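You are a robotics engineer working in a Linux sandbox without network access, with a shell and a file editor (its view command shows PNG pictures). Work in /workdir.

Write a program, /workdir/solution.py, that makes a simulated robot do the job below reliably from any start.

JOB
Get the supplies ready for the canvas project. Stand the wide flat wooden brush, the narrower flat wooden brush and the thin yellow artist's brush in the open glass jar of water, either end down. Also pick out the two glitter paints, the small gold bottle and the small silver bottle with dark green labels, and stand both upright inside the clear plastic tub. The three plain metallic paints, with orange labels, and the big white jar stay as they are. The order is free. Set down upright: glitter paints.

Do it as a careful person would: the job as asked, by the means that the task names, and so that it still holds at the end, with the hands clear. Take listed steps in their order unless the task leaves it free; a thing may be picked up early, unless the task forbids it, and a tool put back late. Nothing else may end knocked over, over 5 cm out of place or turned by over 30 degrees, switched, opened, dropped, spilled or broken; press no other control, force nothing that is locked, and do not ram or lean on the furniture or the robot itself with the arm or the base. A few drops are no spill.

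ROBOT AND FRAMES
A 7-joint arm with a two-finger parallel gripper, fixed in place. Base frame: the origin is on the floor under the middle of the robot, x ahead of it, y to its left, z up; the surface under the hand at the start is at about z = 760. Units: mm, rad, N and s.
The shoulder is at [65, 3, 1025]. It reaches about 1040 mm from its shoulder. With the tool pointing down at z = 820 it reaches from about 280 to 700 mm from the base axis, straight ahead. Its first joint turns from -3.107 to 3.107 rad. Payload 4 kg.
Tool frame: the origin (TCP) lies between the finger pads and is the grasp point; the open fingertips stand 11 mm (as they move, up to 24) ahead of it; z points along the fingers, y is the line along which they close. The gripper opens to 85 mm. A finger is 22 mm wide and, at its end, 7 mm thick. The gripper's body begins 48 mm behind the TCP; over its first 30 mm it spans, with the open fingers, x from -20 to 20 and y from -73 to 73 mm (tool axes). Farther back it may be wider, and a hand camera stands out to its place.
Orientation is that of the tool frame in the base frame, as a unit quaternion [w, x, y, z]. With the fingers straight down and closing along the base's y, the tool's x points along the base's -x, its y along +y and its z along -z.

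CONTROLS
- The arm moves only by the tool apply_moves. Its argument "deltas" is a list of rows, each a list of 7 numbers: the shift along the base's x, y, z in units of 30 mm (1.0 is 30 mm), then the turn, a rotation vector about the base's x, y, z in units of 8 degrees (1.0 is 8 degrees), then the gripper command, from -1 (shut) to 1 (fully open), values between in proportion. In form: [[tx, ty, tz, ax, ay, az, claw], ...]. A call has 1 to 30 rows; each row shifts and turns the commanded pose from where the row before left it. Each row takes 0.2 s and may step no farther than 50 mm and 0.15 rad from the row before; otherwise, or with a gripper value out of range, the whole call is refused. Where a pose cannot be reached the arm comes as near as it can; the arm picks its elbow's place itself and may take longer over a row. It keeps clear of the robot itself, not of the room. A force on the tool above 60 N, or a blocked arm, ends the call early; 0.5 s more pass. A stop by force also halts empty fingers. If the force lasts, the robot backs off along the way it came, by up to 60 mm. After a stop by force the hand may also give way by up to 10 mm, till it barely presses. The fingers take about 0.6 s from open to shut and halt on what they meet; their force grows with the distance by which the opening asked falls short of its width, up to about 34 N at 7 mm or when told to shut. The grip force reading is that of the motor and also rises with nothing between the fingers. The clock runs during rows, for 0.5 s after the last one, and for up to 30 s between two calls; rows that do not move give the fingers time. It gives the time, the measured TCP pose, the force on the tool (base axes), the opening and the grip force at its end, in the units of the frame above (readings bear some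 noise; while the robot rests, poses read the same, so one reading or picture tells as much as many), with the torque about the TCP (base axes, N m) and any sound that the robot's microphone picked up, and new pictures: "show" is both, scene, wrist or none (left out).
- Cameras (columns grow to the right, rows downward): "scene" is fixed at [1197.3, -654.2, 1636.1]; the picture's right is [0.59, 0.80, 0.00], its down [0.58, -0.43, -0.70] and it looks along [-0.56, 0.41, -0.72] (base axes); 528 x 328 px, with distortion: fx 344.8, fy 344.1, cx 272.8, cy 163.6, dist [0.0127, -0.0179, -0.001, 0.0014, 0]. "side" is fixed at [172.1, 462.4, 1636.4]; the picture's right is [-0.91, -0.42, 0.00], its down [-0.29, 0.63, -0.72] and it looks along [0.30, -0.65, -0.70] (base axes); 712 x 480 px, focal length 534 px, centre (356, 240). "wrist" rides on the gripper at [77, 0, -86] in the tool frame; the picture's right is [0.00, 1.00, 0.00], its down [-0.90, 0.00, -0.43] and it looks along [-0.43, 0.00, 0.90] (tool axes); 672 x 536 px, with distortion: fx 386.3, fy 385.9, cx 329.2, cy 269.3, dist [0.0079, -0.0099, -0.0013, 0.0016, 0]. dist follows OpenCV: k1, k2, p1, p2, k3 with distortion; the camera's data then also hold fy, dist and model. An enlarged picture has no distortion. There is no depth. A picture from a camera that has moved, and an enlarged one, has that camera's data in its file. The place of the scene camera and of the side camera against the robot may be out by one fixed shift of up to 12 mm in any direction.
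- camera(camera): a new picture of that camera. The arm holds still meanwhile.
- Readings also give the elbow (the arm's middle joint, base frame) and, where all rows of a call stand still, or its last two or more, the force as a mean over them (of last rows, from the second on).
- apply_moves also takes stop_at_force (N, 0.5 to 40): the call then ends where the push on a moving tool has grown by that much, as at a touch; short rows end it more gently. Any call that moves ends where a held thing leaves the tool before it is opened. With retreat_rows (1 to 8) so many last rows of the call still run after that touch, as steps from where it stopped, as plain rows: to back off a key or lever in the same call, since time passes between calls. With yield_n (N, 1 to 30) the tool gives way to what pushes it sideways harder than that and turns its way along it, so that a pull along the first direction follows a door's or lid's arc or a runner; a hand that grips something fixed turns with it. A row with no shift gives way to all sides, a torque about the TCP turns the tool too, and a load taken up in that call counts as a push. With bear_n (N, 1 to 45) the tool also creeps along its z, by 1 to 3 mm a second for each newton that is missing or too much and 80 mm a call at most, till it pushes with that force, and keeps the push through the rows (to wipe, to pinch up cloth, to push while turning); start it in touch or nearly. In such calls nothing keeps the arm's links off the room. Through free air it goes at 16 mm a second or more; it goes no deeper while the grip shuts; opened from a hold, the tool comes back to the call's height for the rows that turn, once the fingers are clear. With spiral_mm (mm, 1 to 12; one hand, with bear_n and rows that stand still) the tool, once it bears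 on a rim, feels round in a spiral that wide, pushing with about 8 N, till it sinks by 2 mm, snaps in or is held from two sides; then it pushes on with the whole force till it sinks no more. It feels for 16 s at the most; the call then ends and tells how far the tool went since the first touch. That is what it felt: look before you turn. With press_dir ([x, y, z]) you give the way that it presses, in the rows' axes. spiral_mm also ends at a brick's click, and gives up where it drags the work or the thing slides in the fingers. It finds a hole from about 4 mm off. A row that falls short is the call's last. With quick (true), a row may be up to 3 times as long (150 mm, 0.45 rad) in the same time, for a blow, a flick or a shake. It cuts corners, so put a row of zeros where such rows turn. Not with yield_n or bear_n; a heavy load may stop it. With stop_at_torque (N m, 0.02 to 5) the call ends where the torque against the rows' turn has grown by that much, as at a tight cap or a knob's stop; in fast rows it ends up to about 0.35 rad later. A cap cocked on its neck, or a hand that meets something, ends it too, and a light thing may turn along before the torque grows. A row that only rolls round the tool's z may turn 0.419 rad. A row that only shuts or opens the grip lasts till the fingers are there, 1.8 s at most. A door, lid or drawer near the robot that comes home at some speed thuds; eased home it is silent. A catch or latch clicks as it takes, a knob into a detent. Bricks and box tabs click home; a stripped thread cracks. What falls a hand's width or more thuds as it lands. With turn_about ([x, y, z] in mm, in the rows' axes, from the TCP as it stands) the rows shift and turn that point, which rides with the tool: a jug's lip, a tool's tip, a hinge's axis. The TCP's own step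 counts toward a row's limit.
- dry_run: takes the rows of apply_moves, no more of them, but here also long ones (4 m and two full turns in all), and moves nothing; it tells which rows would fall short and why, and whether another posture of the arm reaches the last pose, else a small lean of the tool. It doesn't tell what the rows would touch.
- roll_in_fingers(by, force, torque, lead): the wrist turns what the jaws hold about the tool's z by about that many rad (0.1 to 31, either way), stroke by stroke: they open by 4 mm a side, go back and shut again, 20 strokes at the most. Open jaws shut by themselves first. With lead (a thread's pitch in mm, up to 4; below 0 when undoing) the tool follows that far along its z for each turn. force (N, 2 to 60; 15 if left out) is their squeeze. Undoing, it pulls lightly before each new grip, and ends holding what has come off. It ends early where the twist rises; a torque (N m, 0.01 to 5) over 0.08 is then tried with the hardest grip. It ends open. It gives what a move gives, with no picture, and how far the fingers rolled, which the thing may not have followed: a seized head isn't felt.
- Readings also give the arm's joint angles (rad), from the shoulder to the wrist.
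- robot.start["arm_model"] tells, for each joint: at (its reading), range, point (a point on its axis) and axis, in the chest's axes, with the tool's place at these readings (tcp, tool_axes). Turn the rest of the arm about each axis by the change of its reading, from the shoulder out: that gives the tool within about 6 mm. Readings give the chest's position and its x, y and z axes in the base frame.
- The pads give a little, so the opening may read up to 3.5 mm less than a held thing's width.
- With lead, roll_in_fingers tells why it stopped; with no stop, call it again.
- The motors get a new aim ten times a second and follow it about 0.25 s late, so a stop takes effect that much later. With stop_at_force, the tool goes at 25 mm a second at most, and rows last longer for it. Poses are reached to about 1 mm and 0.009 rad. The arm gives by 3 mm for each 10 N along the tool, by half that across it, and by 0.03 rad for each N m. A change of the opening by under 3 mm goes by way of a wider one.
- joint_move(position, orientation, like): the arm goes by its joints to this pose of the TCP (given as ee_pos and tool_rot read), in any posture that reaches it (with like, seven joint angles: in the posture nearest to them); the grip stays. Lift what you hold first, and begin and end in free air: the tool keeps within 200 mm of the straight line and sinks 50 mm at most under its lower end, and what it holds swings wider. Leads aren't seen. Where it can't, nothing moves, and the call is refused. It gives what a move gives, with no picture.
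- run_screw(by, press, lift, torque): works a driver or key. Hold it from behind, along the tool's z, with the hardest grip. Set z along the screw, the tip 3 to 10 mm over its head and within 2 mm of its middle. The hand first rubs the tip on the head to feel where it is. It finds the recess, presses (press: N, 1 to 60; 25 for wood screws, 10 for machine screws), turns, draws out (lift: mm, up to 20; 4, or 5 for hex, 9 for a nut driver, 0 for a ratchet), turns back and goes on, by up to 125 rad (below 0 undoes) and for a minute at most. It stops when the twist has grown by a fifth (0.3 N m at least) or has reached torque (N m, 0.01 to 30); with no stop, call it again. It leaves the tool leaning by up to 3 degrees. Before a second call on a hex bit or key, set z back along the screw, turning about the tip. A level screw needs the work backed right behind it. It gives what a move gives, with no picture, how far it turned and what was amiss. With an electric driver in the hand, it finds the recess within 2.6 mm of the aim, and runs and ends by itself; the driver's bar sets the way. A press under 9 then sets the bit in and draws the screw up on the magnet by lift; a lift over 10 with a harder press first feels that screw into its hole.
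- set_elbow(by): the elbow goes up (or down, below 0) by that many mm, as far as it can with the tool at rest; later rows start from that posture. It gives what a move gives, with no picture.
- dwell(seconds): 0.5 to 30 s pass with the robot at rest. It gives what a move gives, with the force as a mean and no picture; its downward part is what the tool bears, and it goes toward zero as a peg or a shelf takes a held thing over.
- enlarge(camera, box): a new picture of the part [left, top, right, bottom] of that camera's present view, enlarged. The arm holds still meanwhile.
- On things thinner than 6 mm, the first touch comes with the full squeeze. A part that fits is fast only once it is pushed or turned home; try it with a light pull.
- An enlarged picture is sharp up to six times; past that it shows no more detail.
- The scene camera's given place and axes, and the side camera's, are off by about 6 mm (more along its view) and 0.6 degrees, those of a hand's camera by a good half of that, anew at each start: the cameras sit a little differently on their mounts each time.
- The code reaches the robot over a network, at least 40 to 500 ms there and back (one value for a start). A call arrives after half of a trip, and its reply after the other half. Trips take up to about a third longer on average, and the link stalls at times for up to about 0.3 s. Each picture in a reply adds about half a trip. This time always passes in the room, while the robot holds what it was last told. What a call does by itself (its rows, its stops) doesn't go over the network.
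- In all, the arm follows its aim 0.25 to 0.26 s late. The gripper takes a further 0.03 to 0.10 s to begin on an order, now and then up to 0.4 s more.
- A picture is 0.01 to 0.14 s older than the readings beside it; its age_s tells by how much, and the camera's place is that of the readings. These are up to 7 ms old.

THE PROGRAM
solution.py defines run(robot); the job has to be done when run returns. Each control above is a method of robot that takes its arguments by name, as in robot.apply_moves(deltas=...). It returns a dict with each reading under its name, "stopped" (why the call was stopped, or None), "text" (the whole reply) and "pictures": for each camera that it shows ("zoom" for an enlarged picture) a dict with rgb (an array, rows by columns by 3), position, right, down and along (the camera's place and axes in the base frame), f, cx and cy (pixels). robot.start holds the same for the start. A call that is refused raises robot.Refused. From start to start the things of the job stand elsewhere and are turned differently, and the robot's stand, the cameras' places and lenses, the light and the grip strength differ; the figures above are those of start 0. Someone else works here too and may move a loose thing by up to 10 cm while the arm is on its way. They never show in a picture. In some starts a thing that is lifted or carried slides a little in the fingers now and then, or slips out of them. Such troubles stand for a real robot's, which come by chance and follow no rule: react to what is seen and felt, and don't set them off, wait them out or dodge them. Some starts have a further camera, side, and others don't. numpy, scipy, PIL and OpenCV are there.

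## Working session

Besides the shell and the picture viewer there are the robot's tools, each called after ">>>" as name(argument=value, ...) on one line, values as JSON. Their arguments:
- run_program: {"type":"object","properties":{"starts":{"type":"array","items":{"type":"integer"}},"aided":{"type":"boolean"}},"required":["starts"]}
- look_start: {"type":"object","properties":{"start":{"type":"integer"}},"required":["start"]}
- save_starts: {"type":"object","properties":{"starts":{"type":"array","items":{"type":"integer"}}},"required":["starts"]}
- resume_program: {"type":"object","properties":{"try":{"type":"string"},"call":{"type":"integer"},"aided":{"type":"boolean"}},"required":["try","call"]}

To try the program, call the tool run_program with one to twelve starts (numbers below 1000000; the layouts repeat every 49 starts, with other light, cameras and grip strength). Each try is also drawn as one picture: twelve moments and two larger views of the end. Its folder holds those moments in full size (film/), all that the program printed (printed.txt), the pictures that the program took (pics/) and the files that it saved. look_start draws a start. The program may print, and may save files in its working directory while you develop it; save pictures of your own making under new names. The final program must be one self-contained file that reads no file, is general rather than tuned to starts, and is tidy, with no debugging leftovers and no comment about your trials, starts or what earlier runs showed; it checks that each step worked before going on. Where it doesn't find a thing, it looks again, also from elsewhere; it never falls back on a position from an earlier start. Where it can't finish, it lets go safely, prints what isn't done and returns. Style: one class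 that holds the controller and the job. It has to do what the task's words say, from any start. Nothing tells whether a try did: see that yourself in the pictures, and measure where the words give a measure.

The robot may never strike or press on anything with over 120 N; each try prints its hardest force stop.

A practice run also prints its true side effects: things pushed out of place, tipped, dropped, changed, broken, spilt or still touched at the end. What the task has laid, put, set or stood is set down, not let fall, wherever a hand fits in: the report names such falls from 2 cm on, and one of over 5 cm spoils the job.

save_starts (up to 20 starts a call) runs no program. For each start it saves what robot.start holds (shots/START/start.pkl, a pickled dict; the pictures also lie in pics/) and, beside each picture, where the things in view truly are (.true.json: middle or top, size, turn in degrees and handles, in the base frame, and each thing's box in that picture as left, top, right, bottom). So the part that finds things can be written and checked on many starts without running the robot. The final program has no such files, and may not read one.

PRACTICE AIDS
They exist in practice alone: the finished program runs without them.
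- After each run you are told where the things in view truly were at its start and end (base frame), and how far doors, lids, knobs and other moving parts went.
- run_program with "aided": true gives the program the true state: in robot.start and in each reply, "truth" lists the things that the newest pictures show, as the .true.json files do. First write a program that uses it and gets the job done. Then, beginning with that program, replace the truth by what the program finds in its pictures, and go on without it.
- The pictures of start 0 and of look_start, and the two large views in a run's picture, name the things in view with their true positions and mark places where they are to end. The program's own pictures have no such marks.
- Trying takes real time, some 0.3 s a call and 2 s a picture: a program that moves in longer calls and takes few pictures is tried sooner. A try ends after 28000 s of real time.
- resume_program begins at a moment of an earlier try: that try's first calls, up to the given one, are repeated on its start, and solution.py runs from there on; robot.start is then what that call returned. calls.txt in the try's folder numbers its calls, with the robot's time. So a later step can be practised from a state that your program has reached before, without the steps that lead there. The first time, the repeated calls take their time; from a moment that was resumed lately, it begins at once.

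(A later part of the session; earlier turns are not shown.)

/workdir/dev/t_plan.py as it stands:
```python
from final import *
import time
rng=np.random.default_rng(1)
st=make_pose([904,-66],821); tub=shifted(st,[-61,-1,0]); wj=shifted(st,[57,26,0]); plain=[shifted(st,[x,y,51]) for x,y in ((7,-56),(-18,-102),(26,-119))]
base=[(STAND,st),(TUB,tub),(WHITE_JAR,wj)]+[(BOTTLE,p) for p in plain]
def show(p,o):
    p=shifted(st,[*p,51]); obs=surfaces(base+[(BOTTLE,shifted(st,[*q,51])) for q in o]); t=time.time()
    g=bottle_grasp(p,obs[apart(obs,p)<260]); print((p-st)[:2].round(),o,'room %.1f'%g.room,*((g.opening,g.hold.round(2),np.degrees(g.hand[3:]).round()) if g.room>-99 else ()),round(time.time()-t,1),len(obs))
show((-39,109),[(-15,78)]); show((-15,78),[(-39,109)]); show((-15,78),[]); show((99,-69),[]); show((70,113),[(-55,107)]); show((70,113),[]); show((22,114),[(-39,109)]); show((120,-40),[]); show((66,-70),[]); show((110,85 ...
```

```bash
cd /workdir; sed -n 720,1170p dev/final.py
```

```text
        self.read(reply)
        self.aim = self.hand if reply["stopped"] else target
        self.check_held()
        if reply["stopped"]:
            raise RuntimeError(f"a move ended early ({reply['stopped']})")

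    def arc_to(self, target):
        """Poses that lead round the robot, and turn the wrist the way that it can go."""
        ends = [np.r_[bearing(p), np.hypot(*p[:2]), p[2], wrist_turn(p), p[4:]] for p in (self.aim, target)]
        return [np.r_[radius * level(side)[:2], z, side + turn, pitch, bank]
                for side, radius, z, turn, pitch, bank in np.linspace(*ends, 5)[1:]]

    def rise(self, height):
        if self.aim[2] < height - 1:
            self.move([raised(self.aim, height)], 35)
        if self.hand[2] < min(height, 1020) - 10:
            raise RuntimeError("the hand can't rise clear")

    def fly(self, target, *then, height=CRUISE):
        """Go over everything to a pose, in a posture from which the poses after it can be reached."""
        for attempt in range(3):
            by_joints = attempt > 0 or not self.held
            height = CRUISE if by_joints else height
            self.rise(height)
            if by_joints:
                self.swing(raised(target, height))
            way = self.arc_to(raised(target, height))
            if self.can_go(*way, target, *then):
                return self.go(*way, target)
            if attempt == 1 and self.can_go(*way):
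                self.go(*way)
        raise RuntimeError("a place is out of reach")

    def approach(self, target):
        if self.touch(target, step=8, force=6):
            self.go(lifted(self.aim, 40), step=10)
            raise RuntimeError("something is in the hand's way")

    def pick(self, shape, pose, grasp, allowed_short):
        """Close in along the grasp's way, shut the fingers and check what they hold."""
        near = lifted(shifted(grasp.hand, 30 * grasp.way_out), 0)
        self.missed.append(grasp.hand)
        self.approach(near)
        if self.touch(grasp.hand, force=3):
            self.go(shifted(self.aim, grasp.way_out), step=3)
        short = max(0, (self.hand - grasp.hand)[:3] @ grasp.way_out)
        if short < allowed_short:
            self.grip(0)
            if abs(self.width - grasp.grip) < 4:
                hold = grasp.hold + short * np.eye(3)[0 if is_upright(pose) else 2]
                self.held, self.missed = SimpleNamespace(shape=shape, hold=hold, origin=pose, taken_at=self.aim), []
                return self.go(lifted(self.aim, 50), step=15)
            self.grip(grasp.opening)
        self.go(near, step=10)
        raise RuntimeError(f"the fingers missed the {shape.name}")

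    def drag(self, fingers, way_out, shift):
        """Press the fingertips lightly on a thing, draw it along and lift them off."""
        self.grip(fingers.opening)
        self.fly(lifted(shifted(fingers.hand, 60 * way_out), 0), fingers.hand)
        self.approach(shifted(fingers.hand, 14 * way_out))
        if self.touch(shifted(fingers.hand, -6 * way_out), step=2):
            self.move([shifted(self.aim, shift)], 2, bear_n=3, press_dir=(-way_out).tolist())
        self.go(lifted(shifted(self.aim, 70 * way_out), 0))

    def release(self, way_out, margin):
        self.held, self.let_go_at = None, self.hand
        self.grip(self.width + margin)
        self.go(lifted(shifted(self.aim, 70 * way_out), 0), step=15)

    def set_aside(self):
        """Stand a bottle back where it stood; lay anything else on the free front of the cloth."""
        is_bottle, hand = self.held.shape is BOTTLE, self.held.taken_at
        if not is_upright(self.held.origin):
            front = bearing(self.cloth)
            poses = np.array([make_pose(self.cloth - 125 * level(front) + side * level(front + np.pi / 2),
                                        TABLE + (20 if is_bottle else 6), front + turn, 0)
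                              for side, turn in combinations([0, -90, 90], rad([-90, -60, -120]))])
            hands = hand_for(poses, self.held.hold)
            hand = hands[np.argmax(apart(poses, self.jar).clip(max=230) + 500 * ease(hands).clip(max=0.1))]
        self.fly(lifted(hand, 110), hand)
        if not self.touch(lifted(hand, 30), step=8, force=4):
            self.touch(shifted(hand, UP * -12))
        self.release(UP, 10 if is_bottle else 24)

    # ------------------------------------------------------------ seeing

    def snap(self):
        self.move([self.aim] * 2, 35)
        return dict(self.robot.camera(camera="wrist")["pictures"]["wrist"], hand=self.hand, width=self.width)

    def zoom(self, shot, target, half):
        view = self.view(shot)
        centre = project(view, target)
        reach = np.array([1, 0.75]) * half * view.focal / np.linalg.norm(target - view.eye)
        box = np.clip(np.r_[centre - reach, centre + reach], 0, shot["rgb"].shape[1::-1] * 2)
        picture = self.robot.enlarge(camera="wrist", box=box.astype(int).tolist())["pictures"]["zoom"]
        return dict(picture, hand=self.hand, width=self.width)

    def view(self, shot):
        return make_view(shot, self.mount, self.white)

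    def look(self, target, back, side, height, turn=0.0, then=()):
        """Take a picture of the target from a place behind and beside it, or as near to that as is easy."""
        heading = bearing(target) + turn
        for shift in (0, -40, 40, -80, 80, -130, 130, -190, 190, -260):
            eye = (target * [1, 1, 0] + UP * height + shift * level(bearing(target))
                   - back * level(heading) + side * level(heading + np.pi / 2))
            pitch = np.arctan2(height - target[2], (target - eye) @ level(heading)) - LENS_TILT - np.pi / 2
            hand = make_pose(eye, height, heading, pitch)
            hand = shifted(hand, -LENS @ body_axes(hand))
            if min(ease(hand), ease(raised(hand, CRUISE))) > 0:
                break
        if not self.held and self.opening < 85:
            self.rise(CRUISE)
            self.grip(85)
        self.fly(hand, *then, height=1040)
        return self.snap()

    def scan(self, *shapes):
        """Sweep the table until the stand or the jar, or both, are seen. Gives their poses and the pictures."""
        shots = []
        for sides in ([0, -40, -80], [40, 80, -120], [-20, -60, 20]):
            shots += [self.look(590 * level(rad(side)) + UP * TABLE, 140, 0, 1340) for side in sides]
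            views, found = [self.view(shot) for shot in shots], []
            for shape in shapes:
                height, nearest, farthest = (STAND_FLOOR, 600, 1100) if shape is STAND else (TABLE, 220, 820)
                starts = grid(make_pose([0, 0], height), farthest, 7)
                starts = starts[(np.hypot(starts[:, 0], starts[:, 1]) > nearest) & (starts[:, 0] > -150)]
                found.append(locate(shape, views, starts, 10)[0])
            if all(score > 0.5 for score, _ in found):
                return [pose for _, pose in found], shots
        raise RuntimeError(" or ".join(f"the {shape.name}" for shape in shapes) + " can't be seen")

    def confirm(self, shape, pose, least_score):
        """See from close by that a thing hasn't moved, unless it was found at this very place twice over."""
        spread = (1.5, 1.5, 0, 0.01, 0, 0)
        score, seen = locate(shape, [self.view(self.snap())], grid(pose, 4, 2), 2, 3, spread)[0]
        if score > least_score:
            return seen
        if self.doubted is not None and apart(self.doubted, pose) < 4:
            return pose
        self.doubted = pose
        raise RuntimeError(f"the {shape.name} is no longer where it was")

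    def look_round_stand(self, zoomed=False):
        middle, shots, close_ups = self.stand[:3] + UP * 40, [], []
        for back, height, turn in ((205, 1130, 0.72), (85, 1170, 0), (205, 1130, -0.72)):
            shots.append(self.look(middle, back, 0, height, turn))
            if zoomed:
                close_ups.append(self.zoom(shots[-1], middle + UP * 10, 185))
        return shots, close_ups

    def look_down(self, place):
        return [self.look(place[:3] * [1, 1, 0] + UP * 780, 15, side, 1115) for side in (80, -80)]

    def survey(self):
        """Find the stand and the jar, and learn how the camera sits and what white looks like."""
        (self.stand, self.jar), shots = self.scan(STAND, JAR)
        self.cloth = self.stand[:3] * [1, 1, 0] - 235 * level(bearing(self.stand)) + UP * 780
        shots = sorted(shots, key=lambda shot: apart(shot["hand"], self.cloth))[:2]
        shots += self.look_round_stand()[0] + [self.look(self.cloth, -130, 0, 1100, -np.pi)]
        shots += self.look_down(self.cloth)
        self.mount, self.white = fit_mount(shots), cloth_white(shots[-1]["rgb"])
        return True

    # ------------------------------------------------------------ brushes

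    def search(self, place):
        """The brushes that lie about a place, or lean on the stand, by name."""
        views = [self.view(shot) for shot in self.look_down(place)]
        fits = [(score, pose, shape) for shape in BRUSHES for score, pose in locate_lying(shape, views, place, 210)]
        found = {}
        for score, pose, shape in sorted(fits, key=lambda fit: -fit[0]):
            rests = pose[2] + shape.half * abs(np.sin(pose[4])) < TABLE + 50 or apart(pose, self.stand) < 290
            if (score > 1.25 and rests and shape.name not in found and apart(pose, self.jar) > 50
                    and all(distinct(pose, other, 14) for _, other in found.values())):
                found[shape.name] = shape, np.r_[pose[:5], pose[5] * (pose[2] > TABLE + 14)]
        return found

    def find_brush(self, shape):
        """Look where the hand last let go, on the cloth, and all along the way to the jar."""
        places = [] if self.let_go_at is None else [self.let_go_at[:3]]
        places += [*np.linspace(self.cloth, self.jar[:3], 4), self.stand[:3]]
        searched = []
        for place in places:
            if all(apart(place, other) > 90 for other in searched):
                searched.append(place)
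                found = self.search(place)
                if shape.name in found and apart(found[shape.name][1], place) > 110:
                    found = self.search(found[shape.name][1])
                if shape.name in found:
                    return found
        return {}

    def drag_aside(self, shape, pose, obstacles):
        """Make room for the fingers: press on the handle and draw it to the freer side."""
        left = level(pose[3] + np.pi / 2)
        way = max((left, -left), key=lambda w: brush_grasp(shape, shifted(pose, 18 * w), obstacles).room)
        fingers = brush_press(shifted(pose, 2 * way), obstacles)
        if fingers.room < 0:
            raise RuntimeError(f"the fingers have no room at the {shape.name}")
        self.drag(fingers, fingers.way_out, 26 * way)

    def pick_brush(self, shape, pose, grasp):
        above = shifted(grasp.hand, 60 * grasp.way_out + UP * 40)
        self.grip(grasp.opening)
        self.fly(above, grasp.hand, lifted(grasp.hand, 110))
        seen, left = self.confirm(shape, pose, 1.1), level(pose[3] + np.pi / 2)
        grasp.hand = shifted(grasp.hand, left * ((seen - pose)[:3] @ left) / 2)
        self.pick(shape, pose, grasp, 13)

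    def refit_hold(self, view):
        """See how far the brush has slid or turned in the fingers."""
        changes = combinations(np.arange(-15, 41, 1.5), rad(np.arange(-12, 61, 2)), [0, 4, 8])
        holds = self.held.hold + changes
        axes = body_axes(self.hand)
        in_hand = changed(view, eye=axes @ (view.eye - self.hand[:3]), matrix=view.matrix @ axes.T)
        scores = np.max([match(self.held.shape, shifted(pose_in_hand(holds), [0, side, 0]), [in_hand], 0.5)
                         for side in (-1, 0, 1)], 0)
        best = np.argmax(scores - abs(changes) @ [0.008, 1.2, 0.015])
        if scores[best] < 0.6 or not rad(-8) < holds[best, 1] < rad(65):
            raise RuntimeError(f"the {self.held.shape.name} sits badly in the fingers")
        self.held.hold = holds[best]

    def over_jar(self, heading, offset, height):
        """The hand's pose with the brush's foot at this offset from the jar's axis, leaning away from the hand."""
        pose = make_pose(self.jar[:3] + offset * level(heading), height, heading, rad(-76))
        return hand_for(shifted(pose, self.held.shape.half * body_axes(pose)[0]), self.held.hold)

    def sight_jar(self):
        """With the brush in hand, choose the side to come from and find the jar anew. Gives the heading."""
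        for side, height in ((85, 1175), (-85, 1175), (120, 1290), (85, 1175), (-85, 1175), (85, 1175)):
            turns = rad(np.arange(-100, 1, 5))
            headings = bearing(self.jar) + turns
            merit = np.min([[ease(self.over_jar(h, 0, z)) for h in headings] for z in (JAR_FLOOR, 905)], 0)
            if self.jar_heading is not None:
                merit = np.minimum(merit, 0.15) - 0.1 * abs(headings - self.jar_heading)
            best = merit.argmax()
            way_in = [self.over_jar(headings[best], 0, z) for z in (905, JAR_FLOOR - 10)]
            view = self.view(self.look(self.jar[:3] + UP * 60, 32, side, height, turns[best], way_in))
            self.refit_hold(view)
            score, jar = locate(JAR, [view], grid(self.jar, 140, 4))[0]
            if score > 0.45:
                moved, self.jar = apart(jar, self.jar), jar
                if moved < 25:
                    return headings[best]
            elif height > 1200:
                (self.jar,), _ = self.scan(JAR)
        raise RuntimeError("the water jar can't be made out")

    def put_in_jar(self):
        for entry in (-5, -14, 5):
            heading, seat = self.sight_jar(), -self.held.shape.seat
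            self.go(self.over_jar(heading, entry - 50, 905), self.over_jar(heading, entry, 905))
            self.refit_hold(self.view(self.snap()))
            hover, bottom = self.over_jar(heading, entry, 905), self.over_jar(heading, seat, JAR_FLOOR)
            self.go(hover, step=10)
            if not self.touch(self.over_jar(heading, entry, 850), shifted(bottom, UP * 25), step=8):
                self.touch(shifted(bottom, UP * -15))
            if self.hand[2] < bottom[2] + 45:
                self.jar_heading = heading
                return self.release(body_axes(self.hand)[2], 14)
            self.go(raised(self.aim, hover[2] + 10), step=15)
        raise RuntimeError(f"the {self.held.shape.name} doesn't go into the jar")

    def stand_brush(self, shape):
        """One step toward having this brush in the jar. Tells whether it is there."""
        found = self.find_brush(shape)
        if not found:
            if self.let_go_at is not None and apart(self.let_go_at, self.jar) < 45:
                return True
            raise RuntimeError(f"the {shape.name} can't be seen")
        _, pose = found.pop(shape.name)
        obstacles = surfaces([*found.values(), (JAR, self.jar), (STAND, self.stand)])
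        grasp = brush_grasp(shape, pose, obstacles, self.missed)
        if grasp.room < 0.5:
            self.drag_aside(shape, pose, obstacles)
            return False
        self.pick_brush(shape, pose, grasp)
        self.put_in_jar()
        return shape.name not in self.search(self.jar)

    # ------------------------------------------------------------ glitter paints

    def read_stand(self):
        """The tub, the white jar and the upright bottles, each with how much it looks like glitter."""
        shots, close_ups = self.look_round_stand(zoomed=True)
        views, close_ups = [self.view(shot) for shot in shots], [self.view(shot) for shot in close_ups]
        starts = grid(self.stand, 140, 4)
        fits = [locate(STAND, views, starts)[0], locate(TUB, views, starts)[0],
                locate(WHITE_JAR, views, turned(starts, rad([0, 30, 60])), spread=(3, 3, 0, 0.2, 0, 0))[0]]
        if min(score for score, _ in fits) < 0.5:
            (self.stand,), _ = self.scan(STAND)
            raise RuntimeError("the stand, the tub or the white jar can't be made out")
        self.stand, tub, white_jar = (pose for _, pose in fits)
        bottles, rated = locate_bottles(views, self.stand, white_jar), []
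        for pose in bottles:
            others = [other for other in bottles if other is not pose]
            sparkle, green, orange = read_label(pose, behind(close_ups, white_jar, others))
            rated.append(SimpleNamespace(pose=pose, glitter=np.log(sparkle) + 0.5 * green - 0.8 * orange))
        rated.sort(key=lambda bottle: -bottle.glitter)
        if len(rated) == 5:
            self.glitter_bar = (rated[1].glitter + rated[2].glitter) / 2
        return tub, white_jar, rated, views

    def find_fallen(self, stand_views, white_jar, upright):
        """Look for a fallen glitter paint where the hand last let go, then on the stand, then round it."""
        def views_at(place):
            return behind([self.view(shot) for shot in self.look_down(place)], white_jar, upright)

        places = [] if self.let_go_at is None else [self.let_go_at[:3]]
        places += [self.stand[:3] + reach * level(bearing(self.stand) + rad(turn))
                   for reach, turn in ((0, 0), (250, 180), (280, 100), (280, -100), (430, 180))]
        for place in places:
            views = behind(stand_views, white_jar, upright) + views_at(place)
            for _, pose in locate_lying(FALLEN, views, place, 230):
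                if match(FALLEN_OUTLINE, pose, views) > 0.33 and all(apart(pose, other) > 28 for other in upright):
                    if apart(pose, place) > 60:
                        views = views[:-2] + views_at(pose)
                    score, pose = settle(pose, views, STAND_FLOOR if apart(pose, self.stand) < 175 else TABLE)
                    if score > 0.8 and match(FALLEN_OUTLINE, pose, views) > 0.36:
                        return [pose]
                    break
        return []

    def pick_bottle(self, pose, grasp):
        above = lifted(shifted(grasp.hand, 30 * grasp.way_out), 50)
        self.grip(grasp.opening)
        self.fly(above, grasp.hand, lifted(grasp.hand, 110))
        self.confirm(CAP if is_upright(pose) else FALLEN, pose, 0.6)
        self.pick(BOTTLE, pose, grasp, min(7, 48.5 - grasp.hold[0]) if is_upright(pose) else 4)

    def slide_bottle(self, pose, obstacles):
        fingers, shift = astride(pose, obstacles), slide_for_room(pose, obstacles)
        if fingers.room < -1 or shift is None:
            raise RuntimeError("the fingers have no room at the fallen glitter paint")
        self.drag(fingers, UP, shift)

    def place_in_tub(self, tub, inside, obstacles):
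        """The pose for the held bottle that leaves the most room, the first one at the far side."""
        radius, angle, turn = combinations([22, 29], rad(np.arange(0, 360, 20)), rad(np.arange(-40, 41, 20))).T
        poses = np.array([make_pose(tub[:3] + r * level(bearing(tub) + a), TUB_FLOOR + BOTTLE.half, bearing(tub) + t)
                          for r, a, t in zip(radius, angle, turn)])
        hands = hand_for(poses, self.held.hold)
        gap = np.min([apart(poses, other) - 35 for other in inside] + [radius * 0 + 8], 0)
        room = np.minimum(gap, clearance(hands, self.width + 10, obstacles))
        room[ease(shifted(hands, UP * 90)) < 0] = -np.inf
        best = np.argmax(room + np.cos(angle) * (-1 if inside else 1) - abs(turn) - 0.3 * radius)
        if room[best] < 1:
            raise RuntimeError("there is no room in the tub")
        return poses[best]

    def put_in_tub(self, tub, inside, obstacles):
        pose = self.place_in_tub(tub, inside, obstacles)
        hand, origin = hand_for(pose, self.held.hold), self.held.origin
        way = np.linspace(origin[:3], pose[:3], 30)
        beneath = obstacles[apart(obstacles[:, None], way).min(1) < 28, 2]
        lift = beneath.max(initial=TUB_FLOOR + 28) + 22 - TUB_FLOOR
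        self.fly(shifted(hand, UP * lift), hand, height=hand[2] + lift if is_upright(origin) else CRUISE)
        score, seen = locate(TUB, [self.view(self.snap())], grid(tub, 130, 4))[0]
        if score > 0.6 and apart(seen, tub) > 10:
            raise RuntimeError("the tub has moved")
        if not self.touch(shifted(hand, UP * 22), step=8, force=3):
            self.touch(shifted(hand, UP * -12))
        if self.hand[2] > hand[2] + 25:
            raise RuntimeError("the glitter paint doesn't go down into the tub")
        self.spots_in_tub.append(pose - tub)
        self.release(UP, 10)

    def stand_glitter(self):
        """One step toward having both glitter paints set down upright in the tub. Tells whether they are."""
        tub, white_jar, bottles, views = self.read_stand()
        glitter = [bottle.pose for bottle in bottles[:2] if bottle.glitter > self.glitter_bar]
        known = [bottle.pose for bottle in bottles]
        if len(glitter) < 2:
            fallen = self.find_fallen(views, white_jar, known)
            glitter, known = glitter + fallen, known + fallen
        loose = [pose for pose in glitter
                 if pose[4] > rad(-84) or all(apart(pose - tub, spot) > 16 for spot in self.spots_in_tub)]
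        if len(glitter) == 2 and not loose:
            return True
        choices = []
        for pose in [pose for pose in loose if apart(pose, tub) < 40] or loose:
            things = [(BOTTLE, other) for other in known if other is not pose]
            obstacles = surfaces(things + [(STAND, self.stand), (TUB, tub), (WHITE_JAR, white_jar), (JAR, self.jar)])
            plan = bottle_grasp if is_upright(pose) else fallen_grasp
            choices.append((plan(pose, obstacles[apart(obstacles, pose) < 260], self.missed), pose, obstacles))
        if not choices:
            raise RuntimeError("a glitter paint can't be seen")
        grasp, pose, obstacles = max(choices, key=lambda choice: choice[0].merit)
        if grasp.room < 0 and not is_upright(pose):
            self.slide_bottle(pose, obstacles[apart(obstacles, pose) < 260])
            return False
        if grasp.room < -2:
            raise RuntimeError("the fingers have no room at the glitter paint")
        self.pick_bottle(pose, grasp)
        inside = [other for other in known if other is not pose and apart(other, tub) < 50]
        if fits_tub(*grasp.hold[:2]):
            self.put_in_tub(tub, inside, obstacles)
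        else:
            self.set_aside()
        return False

    # ------------------------------------------------------------ the job

    def get_clear(self):
        """Put down what the hand holds and lift the hand out of the way."""
        for _ in range(3):
            try:
                if self.held:
                    self.set_aside()
                return self.rise(CRUISE)
            except (RuntimeError, self.robot.Refused) as trouble:
                print(f"While getting clear: {trouble}")
        return None

    def persist(self, tries, step, *arguments):
        """Repeat a step until it reports success, but not once it keeps failing in the same way."""
        self.let_go_at, troubles = None, []
        for _ in range(tries):
            try:
                if step(*arguments):
                    return True
                troubles = []
            except (RuntimeError, self.robot.Refused) as trouble:
                print(f"Setback: {trouble}")
                self.get_clear()
                troubles.append(str(trouble))
                if troubles[-4:].count(troubles[-1]) == 4:
                    break
        return False

    def run(self):
        if not self.persist(2, self.survey):
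            print("Not done: the stand and the water jar weren't both found, so nothing was moved.")
            return
        undone = [f"the {shape.name} is not in the jar" for shape in BRUSHES
                  if not self.persist(8, self.stand_brush, shape)]
        if not self.persist(14, self.stand_glitter):
            undone.append("the glitter paints are not both upright in the tub")
        self.get_clear()
        print("Not done: " + "; ".join(undone) + "." if undone else "Done.")


def run(robot):
    SupplyJob(robot).run()
```

```bash
cd /workdir; cat dev/patch.py; cat dev/mk.sh; cat dev/lg.sh; cat dev/t_sl.py | head -60; ls runs | tail -22
```

```text
# ---- dev only
import pickle, time, traceback
_shots=[]; _t0=time.time()
def _log(*a):
    with open('log.txt','a') as f: print(*a,file=f)
np.set_printoptions(suppress=True)
def _p(p): return '%s %s'%(np.round(p[:3],1),np.round(np.degrees(p[3:])).astype(int))
def _wrap(name,after=None,before=None):
    orig=getattr(SupplyJob,name)
    def f(self,*a,**k):
        if before: before(self,*a,**k)
        r=orig(self,*a,**k)
        if after: after(self,r,*a,**k)
        return r
    setattr(SupplyJob,name,f)
_truth={}
def _rd(self,r,reply):
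    self._last=reply
_wrap('read',_rd)
def _mv(self,r,targets,step=None,**k):
    t=targets[-1] if isinstance(targets,(list,tuple)) else targets; L=self._last
    _log('   mv' if step else '   jm',_p(t),'err',np.round((self.hand-t)[:3],1),'q',np.round(L['joint angles'],1),'w',L['width'],'g',L['grip_force'],'t',L['clock'],k or '',(r or '')[:50])
_wrap('move',_mv); _wrap('swing',_mv)
_wrap('can_go',lambda self,r,*a: r or _log('   DRY FAIL',_p(a[-1])))
def _sn(self,r,*a):
    c=dict(r); c['png']=cv2.imencode('.png',c.pop('rgb'))[1]; c['mount']=self.mount; c['white']=self.white; c['T']=dict(_truth); _shots.append(c); _log('   shot',len(_shots)-1)
_wrap('snap',_sn); _wrap('zoom',_sn)
_wrap('survey',lambda s,r:_log('SURVEY',_p(s.stand),_p(s.jar),s.mount.round(1),s.white))
_wrap('search',lambda s,r,pl:_log('SEARCH',pl[:2].round(),{k:_p(v[1]) for k,v in r.items()}))
_wrap('refit_hold',lambda s,r,v:_log('HOLD',s.held.hold[0].round(1),np.degrees(s.held.hold[1]).round(),s.held.hold[2].round(1)))
_wrap('read_stand',lambda s,r:_log('STAND tub',r[0][:2].round(1),'wj',r[1][:2].round(1),'bar %.2f'%s.glitter_bar,*['%s %.2f'%(b.pose[:2].round(),b.glitter) for b in r[2]]))
_wrap('pick',None,lambda s,sh,p,g,a:_log('PICK',sh.name,_p(p),'room %.1f'%g.room,'open',g.opening,'hold',g.hold.round(2),'hand',_p(g.hand)))
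_wrap('drag',None,lambda s,f,w,sh:_log('DRAG',_p(f.hand),f.opening,'room %.1f'%f.room,f.hold.round(1),sh.round()))
_wrap('find_fallen',lambda s,r,*a:_log('FALLEN',*map(_p,r)))
_settle=settle
def settle(p,v,f):
    r=_settle(p,v,f); _log('  settle',_p(p),'->','%.2f %.2f'%(r[0],match(FALLEN_OUTLINE,r[1],v)),_p(r[1])); return r
for _n in ('put_in_jar','put_in_tub','set_aside','get_clear','release'): _wrap(_n,None,lambda s,*a,_n=_n:_log(_n.upper(),'real %.0f'%(time.time()-_t0)))
_locate,_lying,_label,_print=locate,locate_lying,read_label,print
def locate(shape,views,starts,*a,**k):
    r=_locate(shape,views,starts,*a,**k)
    if len(a)<4 or a[0]<5: _log('  locate',shape.name,_p(r[0][1]),[round(float(s),2) for s,_ in r[:7]])
    return r
def locate_lying(shape,*a):
    r=_lying(shape,*a); _log('  lying',shape.name,*['%.2f %s;'%(s,_p(p)) for s,p in r[:3 if shape is FALLEN else 1]]); return r
def read_label(*a):
    r=_label(*a); _log('   label',a[0][:2].round(),np.round(r,3)); return r
def print(*a,**k):
    if 'file' not in k: _log('PRINT',*a)
    _print(*a,**k)
def run(robot):
    _jm=robot.joint_move
    def jm(**k):
        try: return _jm(**k)
        except robot.Refused as e: _log('   JM REFUSED',np.round(k['position']),np.round(k['like'],2),str(e)[:40]); raise
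    try: robot.joint_move=jm
    except Exception: pass
    job=SupplyJob(robot); _am=robot.apply_moves; _cam=robot.camera; rng=np.random.default_rng(); st={'held':None,'left':0}
    def cam(**k):
        if time.time()-_t0>CAP_S: _log('REAL TIME CAP'); raise KeyboardInterrupt
        r=_cam(**k)
        for t in r.get('truth') or []: _truth[t['name']]=t
        return r
    def am(deltas,**k):
        if job.held is not st['held']:
            st['held']=job.held; st['left']=-1
            if job.held and DROPS.get(job.held.shape.name,0)>0 and rng.random()<DROP_P:
                DROPS[job.held.shape.name]-=1; st['left']=rng.uniform(*DROP_AT[job.held.shape is BOTTLE])
        if st['left']>0 and job.held:
            deltas=[list(d) for d in deltas]
            for i,d in enumerate(deltas):
                st['left']-=30*np.linalg.norm(d[:3])
                if st['left']<=0:
                    deltas=(deltas+[[0]*6+[-1]]*3)[:30]
                    for e in deltas[i:i+3]: e[6]=(job.width+8)/42.5-1
                    deltas+=[[0]*6+[-1]]*min(3,30-len(deltas)); _log('DROP INJECTED row',i); break
        return _am(deltas=deltas,**k)
    robot.apply_moves=am; robot.camera=cam
    if SKIP: job.stand_brush=lambda shape:True
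    if SKIP_PAINT: job.stand_glitter=lambda:True
    try: job.run()
    except KeyboardInterrupt: pass
    except Exception: _log(traceback.format_exc()); raise
    finally: pickle.dump(_shots,open('shots.pkl','wb')); _log('END real %.0f'%(time.time()-_t0))
CAP_S=4500; DROPS={}; DROP_P=0.8; DROP_AT={True:(30,230),False:(20,900)}; SKIP=SKIP_PAINT=False
#!/bin/bash
cd /workdir/dev; cat final.py patch.py $@ > ../solution.py; python3 -c "import sys; sys.path.insert(0,'/workdir'); import solution" 
#!/bin/bash
# short log
grep -v "^   [a-zJ]\|locate stand\|locate white\|locate paint\|GET_CLEAR\|SURVEY\|^  lying .* brush\|locate tub\|locate bottle cap\|^PUT_IN\|^RELEASE" /workdir/runs/$1*/log.txt | sed 's/\[  *0 -90  *0\]//g; s/  */ /g; s/ brush//g; s/paint bottle/bottle/g; s/\[ /[/g; s/\. /,/g' | cut -c1-${2:-170}
exec(open('t_plan.py').read().split('def show')[0])
obs=surfaces(base)
P=lambda p:'%s %s'%(p[:3].round(),np.degrees(p[3:]).round())
for x,y,h in ((822,17,196),(807,-1,209),(807,-1,29),(992,44,7),(992,44,187),(834,42,164),(900,40,60),(870,60,0),(843,-67,30),(843,-67,200),(843,-67,100)):
    pose=make_pose([x,y],838.5,rad(h),0)
    if x==843: pose[2]=852; pose[4]=rad(-15)
    o=obs[apart(obs,pose)<260]; t=time.time(); g=fallen_grasp(pose,o); print((x,y,h),'room %.1f'%g.room,g.hold.round(2) if g.room>-99 else '',round(time.time()-t,1),end=' ')
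    if g.room<0:
        a=astride(pose,o); sh=slide_for_room(pose,o); print('| astride %.1f'%a.room,P(a.hand) if a.room>-99 else '',None if sh is None else (sh.round(),round(fallen_grasp(shifted(pose,sh),o).room,1)),round(time.time()-t),end='')
    print()
019_start1045
019_start1051
020_start1030
020_start1033
020_start1034
020_start1035
020_start1036
020_start1037
020_start1038
020_start1039
020_start1040
020_start1042
020_start1043
020_start1044
021_start1046
021_start1047
021_start1048
021_start1049
021_start1050
021_start1052
021_start1053
021_start1055
```

```bash
cd /workdir; for s in 1046 1047 1048; do echo == $s; grep -n "FALLEN\|PICK\|PRINT\|DRY FAIL\|JM REFUSED\|DROP\|SET_ASIDE" runs/021_start$s/log.txt | sed 's/  */ /g' | cut -c1-170 | uniq -f1 | head -32; done; cat dev/t_plan.py | head -20
```

```text
== 1046
5: JM REFUSED [ 340. -286. 1225.] [-0.8 0.2 0. 1.3 0. 1.3 0. ] it found no way there; nothing moved
81:PICK paint bottle [865.2 42. 872. ] [ 0 -90 0] room 7.9 open 38 hold [39. 0.87 13. ] hand [858.6 47.1 921. ] [-37 -40 0]
88:DROP INJECTED row 1
89:PRINT Setback: the paint bottle slipped out of the fingers
141:FALLEN [813.7 51.9 843.7] [151 -9 0]
149:PICK paint bottle [889.5 11. 872. ] [ 0 -90 0] room 7.9 open 38 hold [39. 0.96 13. ] hand [882.2 12.2 921.6] [ -9 -35 0]
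156:DROP INJECTED row 3
157:PRINT Setback: the paint bottle slipped out of the fingers
209:FALLEN [813.9 51.8 843.6] [151 -9 0]
217:PICK paint bottle [868.4 -64.3 872. ] [ 0 -90 0] room 17.9 open 38 hold [39. 1.05 13. ] hand [861.9 -63.8 922.3] [ -4 -30 0]
283:FALLEN [814. 51.8 843.4] [151 -8 0]
291:PICK paint bottle [814. 51.8 843.4] [151 -8 0] room 13.4 open 40 hold [39. 0.7 15. ] hand [773.3 74.1 861.9] [151 32 0]
298: DRY FAIL [807.3 -68.7 923.8] [ -5 -50 0]
299: JM REFUSED [ 807. -69. 1080.] [-0.09 0.2 0. 1.3 0. 1.3 0. ] it found no way there; nothing moved
301: DRY FAIL [807.3 -68.7 923.8] [ -5 -50 0]
302: DRY FAIL [ 807.3 -68.7 1080. ] [ -5 -50 0]
303: JM REFUSED [ 807. -69. 1080.] [-0.09 0.2 0. 1.3 0. 1.3 0. ] it found no way there; nothing moved
305: DRY FAIL [807.3 -68.7 923.8] [ -5 -50 0]
306:PRINT Setback: a place is out of reach
308:SET_ASIDE real 935
309: DRY FAIL [549.3 -1.3 791.7] [-94 40 0]
310: JM REFUSED [ 549. -1. 1080.] [-0. 0.2 0. 1.3 0. 1.3 -1.65] it found no way there; nothing moved
312: DRY FAIL [549.3 -1.3 791.7] [-94 40 0]
313: DRY FAIL [ 549.3 -1.3 1080. ] [-94 40 0]
314: JM REFUSED [ 549. -1. 1080.] [-0. 0.2 0. 1.3 0. 1.3 -1.65] it found no way there; nothing moved
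316: DRY FAIL [549.3 -1.3 791.7] [-94 40 0]
317:PRINT While getting clear: a place is out of reach
318:SET_ASIDE real 944
319: DRY FAIL [549.3 -1.3 791.7] [-94 40 0]
320: JM REFUSED [ 549. -1. 1080.] [-0. 0.2 0. 1.3 0. 1.3 -1.65] it found no way there; nothing moved
322: DRY FAIL [549.3 -1.3 791.7] [-94 40 0]
323: DRY FAIL [ 549.3 -1.3 1080. ] [-94 40 0]
== 1047
5: JM REFUSED [ 340. -286. 1225.] [-0.8 0.2 0. 1.3 0. 1.3 0. ] it found no way there; nothing moved
81:PICK paint bottle [865.9 44.1 872. ] [ 0 -90 0] room 7.7 open 38 hold [39. 0.87 13. ] hand [859.2 49.1 921. ] [-37 -40 0]
88:DROP INJECTED row 2
89:PRINT Setback: the paint bottle slipped out of the fingers
141:FALLEN [681.6 99.9 777.1] [260 0 0]
149:PICK paint bottle [681.6 99.9 777.1] [260 0 0] room 12.2 open 46 hold [12. 0.7 15. ] hand [678. 78.7 788.7] [-100 40 0]
154:PRINT Setback: the fingers missed the paint bottle
206:FALLEN [681.3 99.9 776.6] [260 0 0]
214:PICK paint bottle [681.3 99.9 776.6] [260 0 0] room 10.6 open 40 hold [39. 0.7 15. ] hand [672.6 52.1 788.2] [-100 40 0]
222: DRY FAIL [851.3 -66.2 926.1] [ -4 -50 0]
223: JM REFUSED [ 851. -66. 1080.] [-0.08 0.2 0. 1.3 0. 1.3 0. ] it found no way there; nothing moved
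225: DRY FAIL [851.3 -66.2 926.1] [ -4 -50 0]
226: DRY FAIL [ 851.3 -66.2 1080. ] [ -4 -50 0]
227: JM REFUSED [ 851. -66. 1080.] [-0.08 0.2 0. 1.3 0. 1.3 0. ] it found no way there; nothing moved
229: DRY FAIL [851.3 -66.2 926.1] [ -4 -50 0]
230:PRINT Setback: a place is out of reach
232:SET_ASIDE real 1431
279:FALLEN [546.7 -38.7 777.4] [268 -1 0]
287:PICK paint bottle [546.7 -38.7 777.4] [268 -1 0] room 14.0 open 46 hold [12. 0.7 15. ] hand [545.9 -60.1 789.3] [-92 39 0]
293:DROP INJECTED row 3
294:PRINT Setback: the paint bottle slipped out of the fingers
335:FALLEN [550.2 -43.4 777.5] [268 0 0]
343:PICK paint bottle [550.2 -43.4 777.5] [268 0 0] room 11.9 open 46 hold [12. 0.7 15. ] hand [549.6 -65.1 788.9] [-92 40 0]
395:PICK paint bottle [890.1 13.1 872. ] [ 0 -90 0] room 8.5 open 38 hold [39. 0.96 13. ] hand [883.3 16.1 921.6] [-24 -35 0]
442:PRINT Done.
== 1048
80:PICK paint bottle [864.3 42.1 872. ] [ 0 -90 0] room 7.8 open 38 hold [39. 0.87 13. ] hand [857.6 47.2 921. ] [-37 -40 0]
87:DROP INJECTED row 2
88:PRINT Setback: the paint bottle slipped out of the fingers
184:FALLEN [730.6 128.8 817.3] [221 -90 0]
192:PICK paint bottle [730.6 128.8 817.3] [221 -90 0] room 44.1 open 38 hold [39. 1.05 13. ] hand [724.2 127.6 867.5] [ 10 -30 0]
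198:DROP INJECTED row 2
199:PRINT Setback: the paint bottle slipped out of the fingers
251:FALLEN [688.4 194.5 778.4] [124 0 0]
259:PICK paint bottle [688.4 194.5 778.4] [124 0 0] room 11.9 open 46 hold [12. 0.7 15. ] hand [676.3 212.4 789.9] [124 40 0]
266: DRY FAIL [852.3 -70. 896.6] [ -5 -50 0]
267: JM REFUSED [ 852. -70. 1080.] [-0.09 0.2 0. 1.3 0. 1.3 0. ] it found no way there; nothing moved
269: DRY FAIL [852.3 -70. 896.6] [ -5 -50 0]
270: DRY FAIL [ 852.3 -70. 1080. ] [ -5 -50 0]
271: JM REFUSED [ 852. -70. 1080.] [-0.09 0.2 0. 1.3 0. 1.3 0. ] it found no way there; nothing moved
273: DRY FAIL [852.3 -70. 896.6] [ -5 -50 0]
274:PRINT Setback: a place is out of reach
276:SET_ASIDE real 995
277: DRY FAIL [548.4 -62. 791.5] [-94 40 0]
278: JM REFUSED [ 548. -62. 1080.] [-0.13 0.2 0. 1.3 0. 1.3 -1.53] it found no way there; nothing moved
280: DRY FAIL [548.4 -62. 791.5] [-94 40 0]
281: DRY FAIL [ 548.4 -62. 1080. ] [-94 40 0]
282: JM REFUSED [ 548. -62. 1080.] [-0.13 0.2 0. 1.3 0. 1.3 -1.53] it found no way there; nothing moved
284: DRY FAIL [548.4 -62. 791.5] [-94 40 0]
285:PRINT While getting clear: a place is out of reach
286:SET_ASIDE real 1002
287: DRY FAIL [548.4 -62. 791.5] [-94 40 0]
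288: JM REFUSED [ 548. -62. 1080.] [-0.13 0.2 0. 1.3 0. 1.3 -1.53] it found no way there; nothing moved
290: DRY FAIL [548.4 -62. 791.5] [-94 40 0]
291: DRY FAIL [ 548.4 -62. 1080. ] [-94 40 0]
292: JM REFUSED [ 548. -62. 1080.] [-0.13 0.2 0. 1.3 0. 1.3 -1.53] it found no way there; nothing moved
294: DRY FAIL [548.4 -62. 791.5] [-94 40 0]
295:PRINT While getting clear: a place is out of reach
from final import *
import time
rng=np.random.default_rng(1)
st=make_pose([904,-66],821); tub=shifted(st,[-61,-1,0]); wj=shifted(st,[57,26,0]); plain=[shifted(st,[x,y,51]) for x,y in ((7,-56),(-18,-102),(26,-119))]
base=[(STAND,st),(TUB,tub),(WHITE_JAR,wj)]+[(BOTTLE,p) for p in plain]
def show(p,o):
    p=shifted(st,[*p,51]); obs=surfaces(base+[(BOTTLE,shifted(st,[*q,51])) for q in o]); t=time.time()
    g=bottle_grasp(p,obs[apart(obs,p)<260]); print((p-st)[:2].round(),o,'room %.1f'%g.room,*((g.opening,g.hold.round(2),np.degrees(g.hand[3:]).round()) if g.room>-99 else ()),round(time.time()-t,1),len(obs))
show((-39,109),[(-15,78)]); show((-15,78),[(-39,109)]); show((-15,78),[]); show((99,-69),[]); show((70,113),[(-55,107)]); show((70,113),[]); show((22,114),[(-39,109)]); show((120,-40),[]); show((66,-70),[]); show((110,85),[]);show((70,-110),[])
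```

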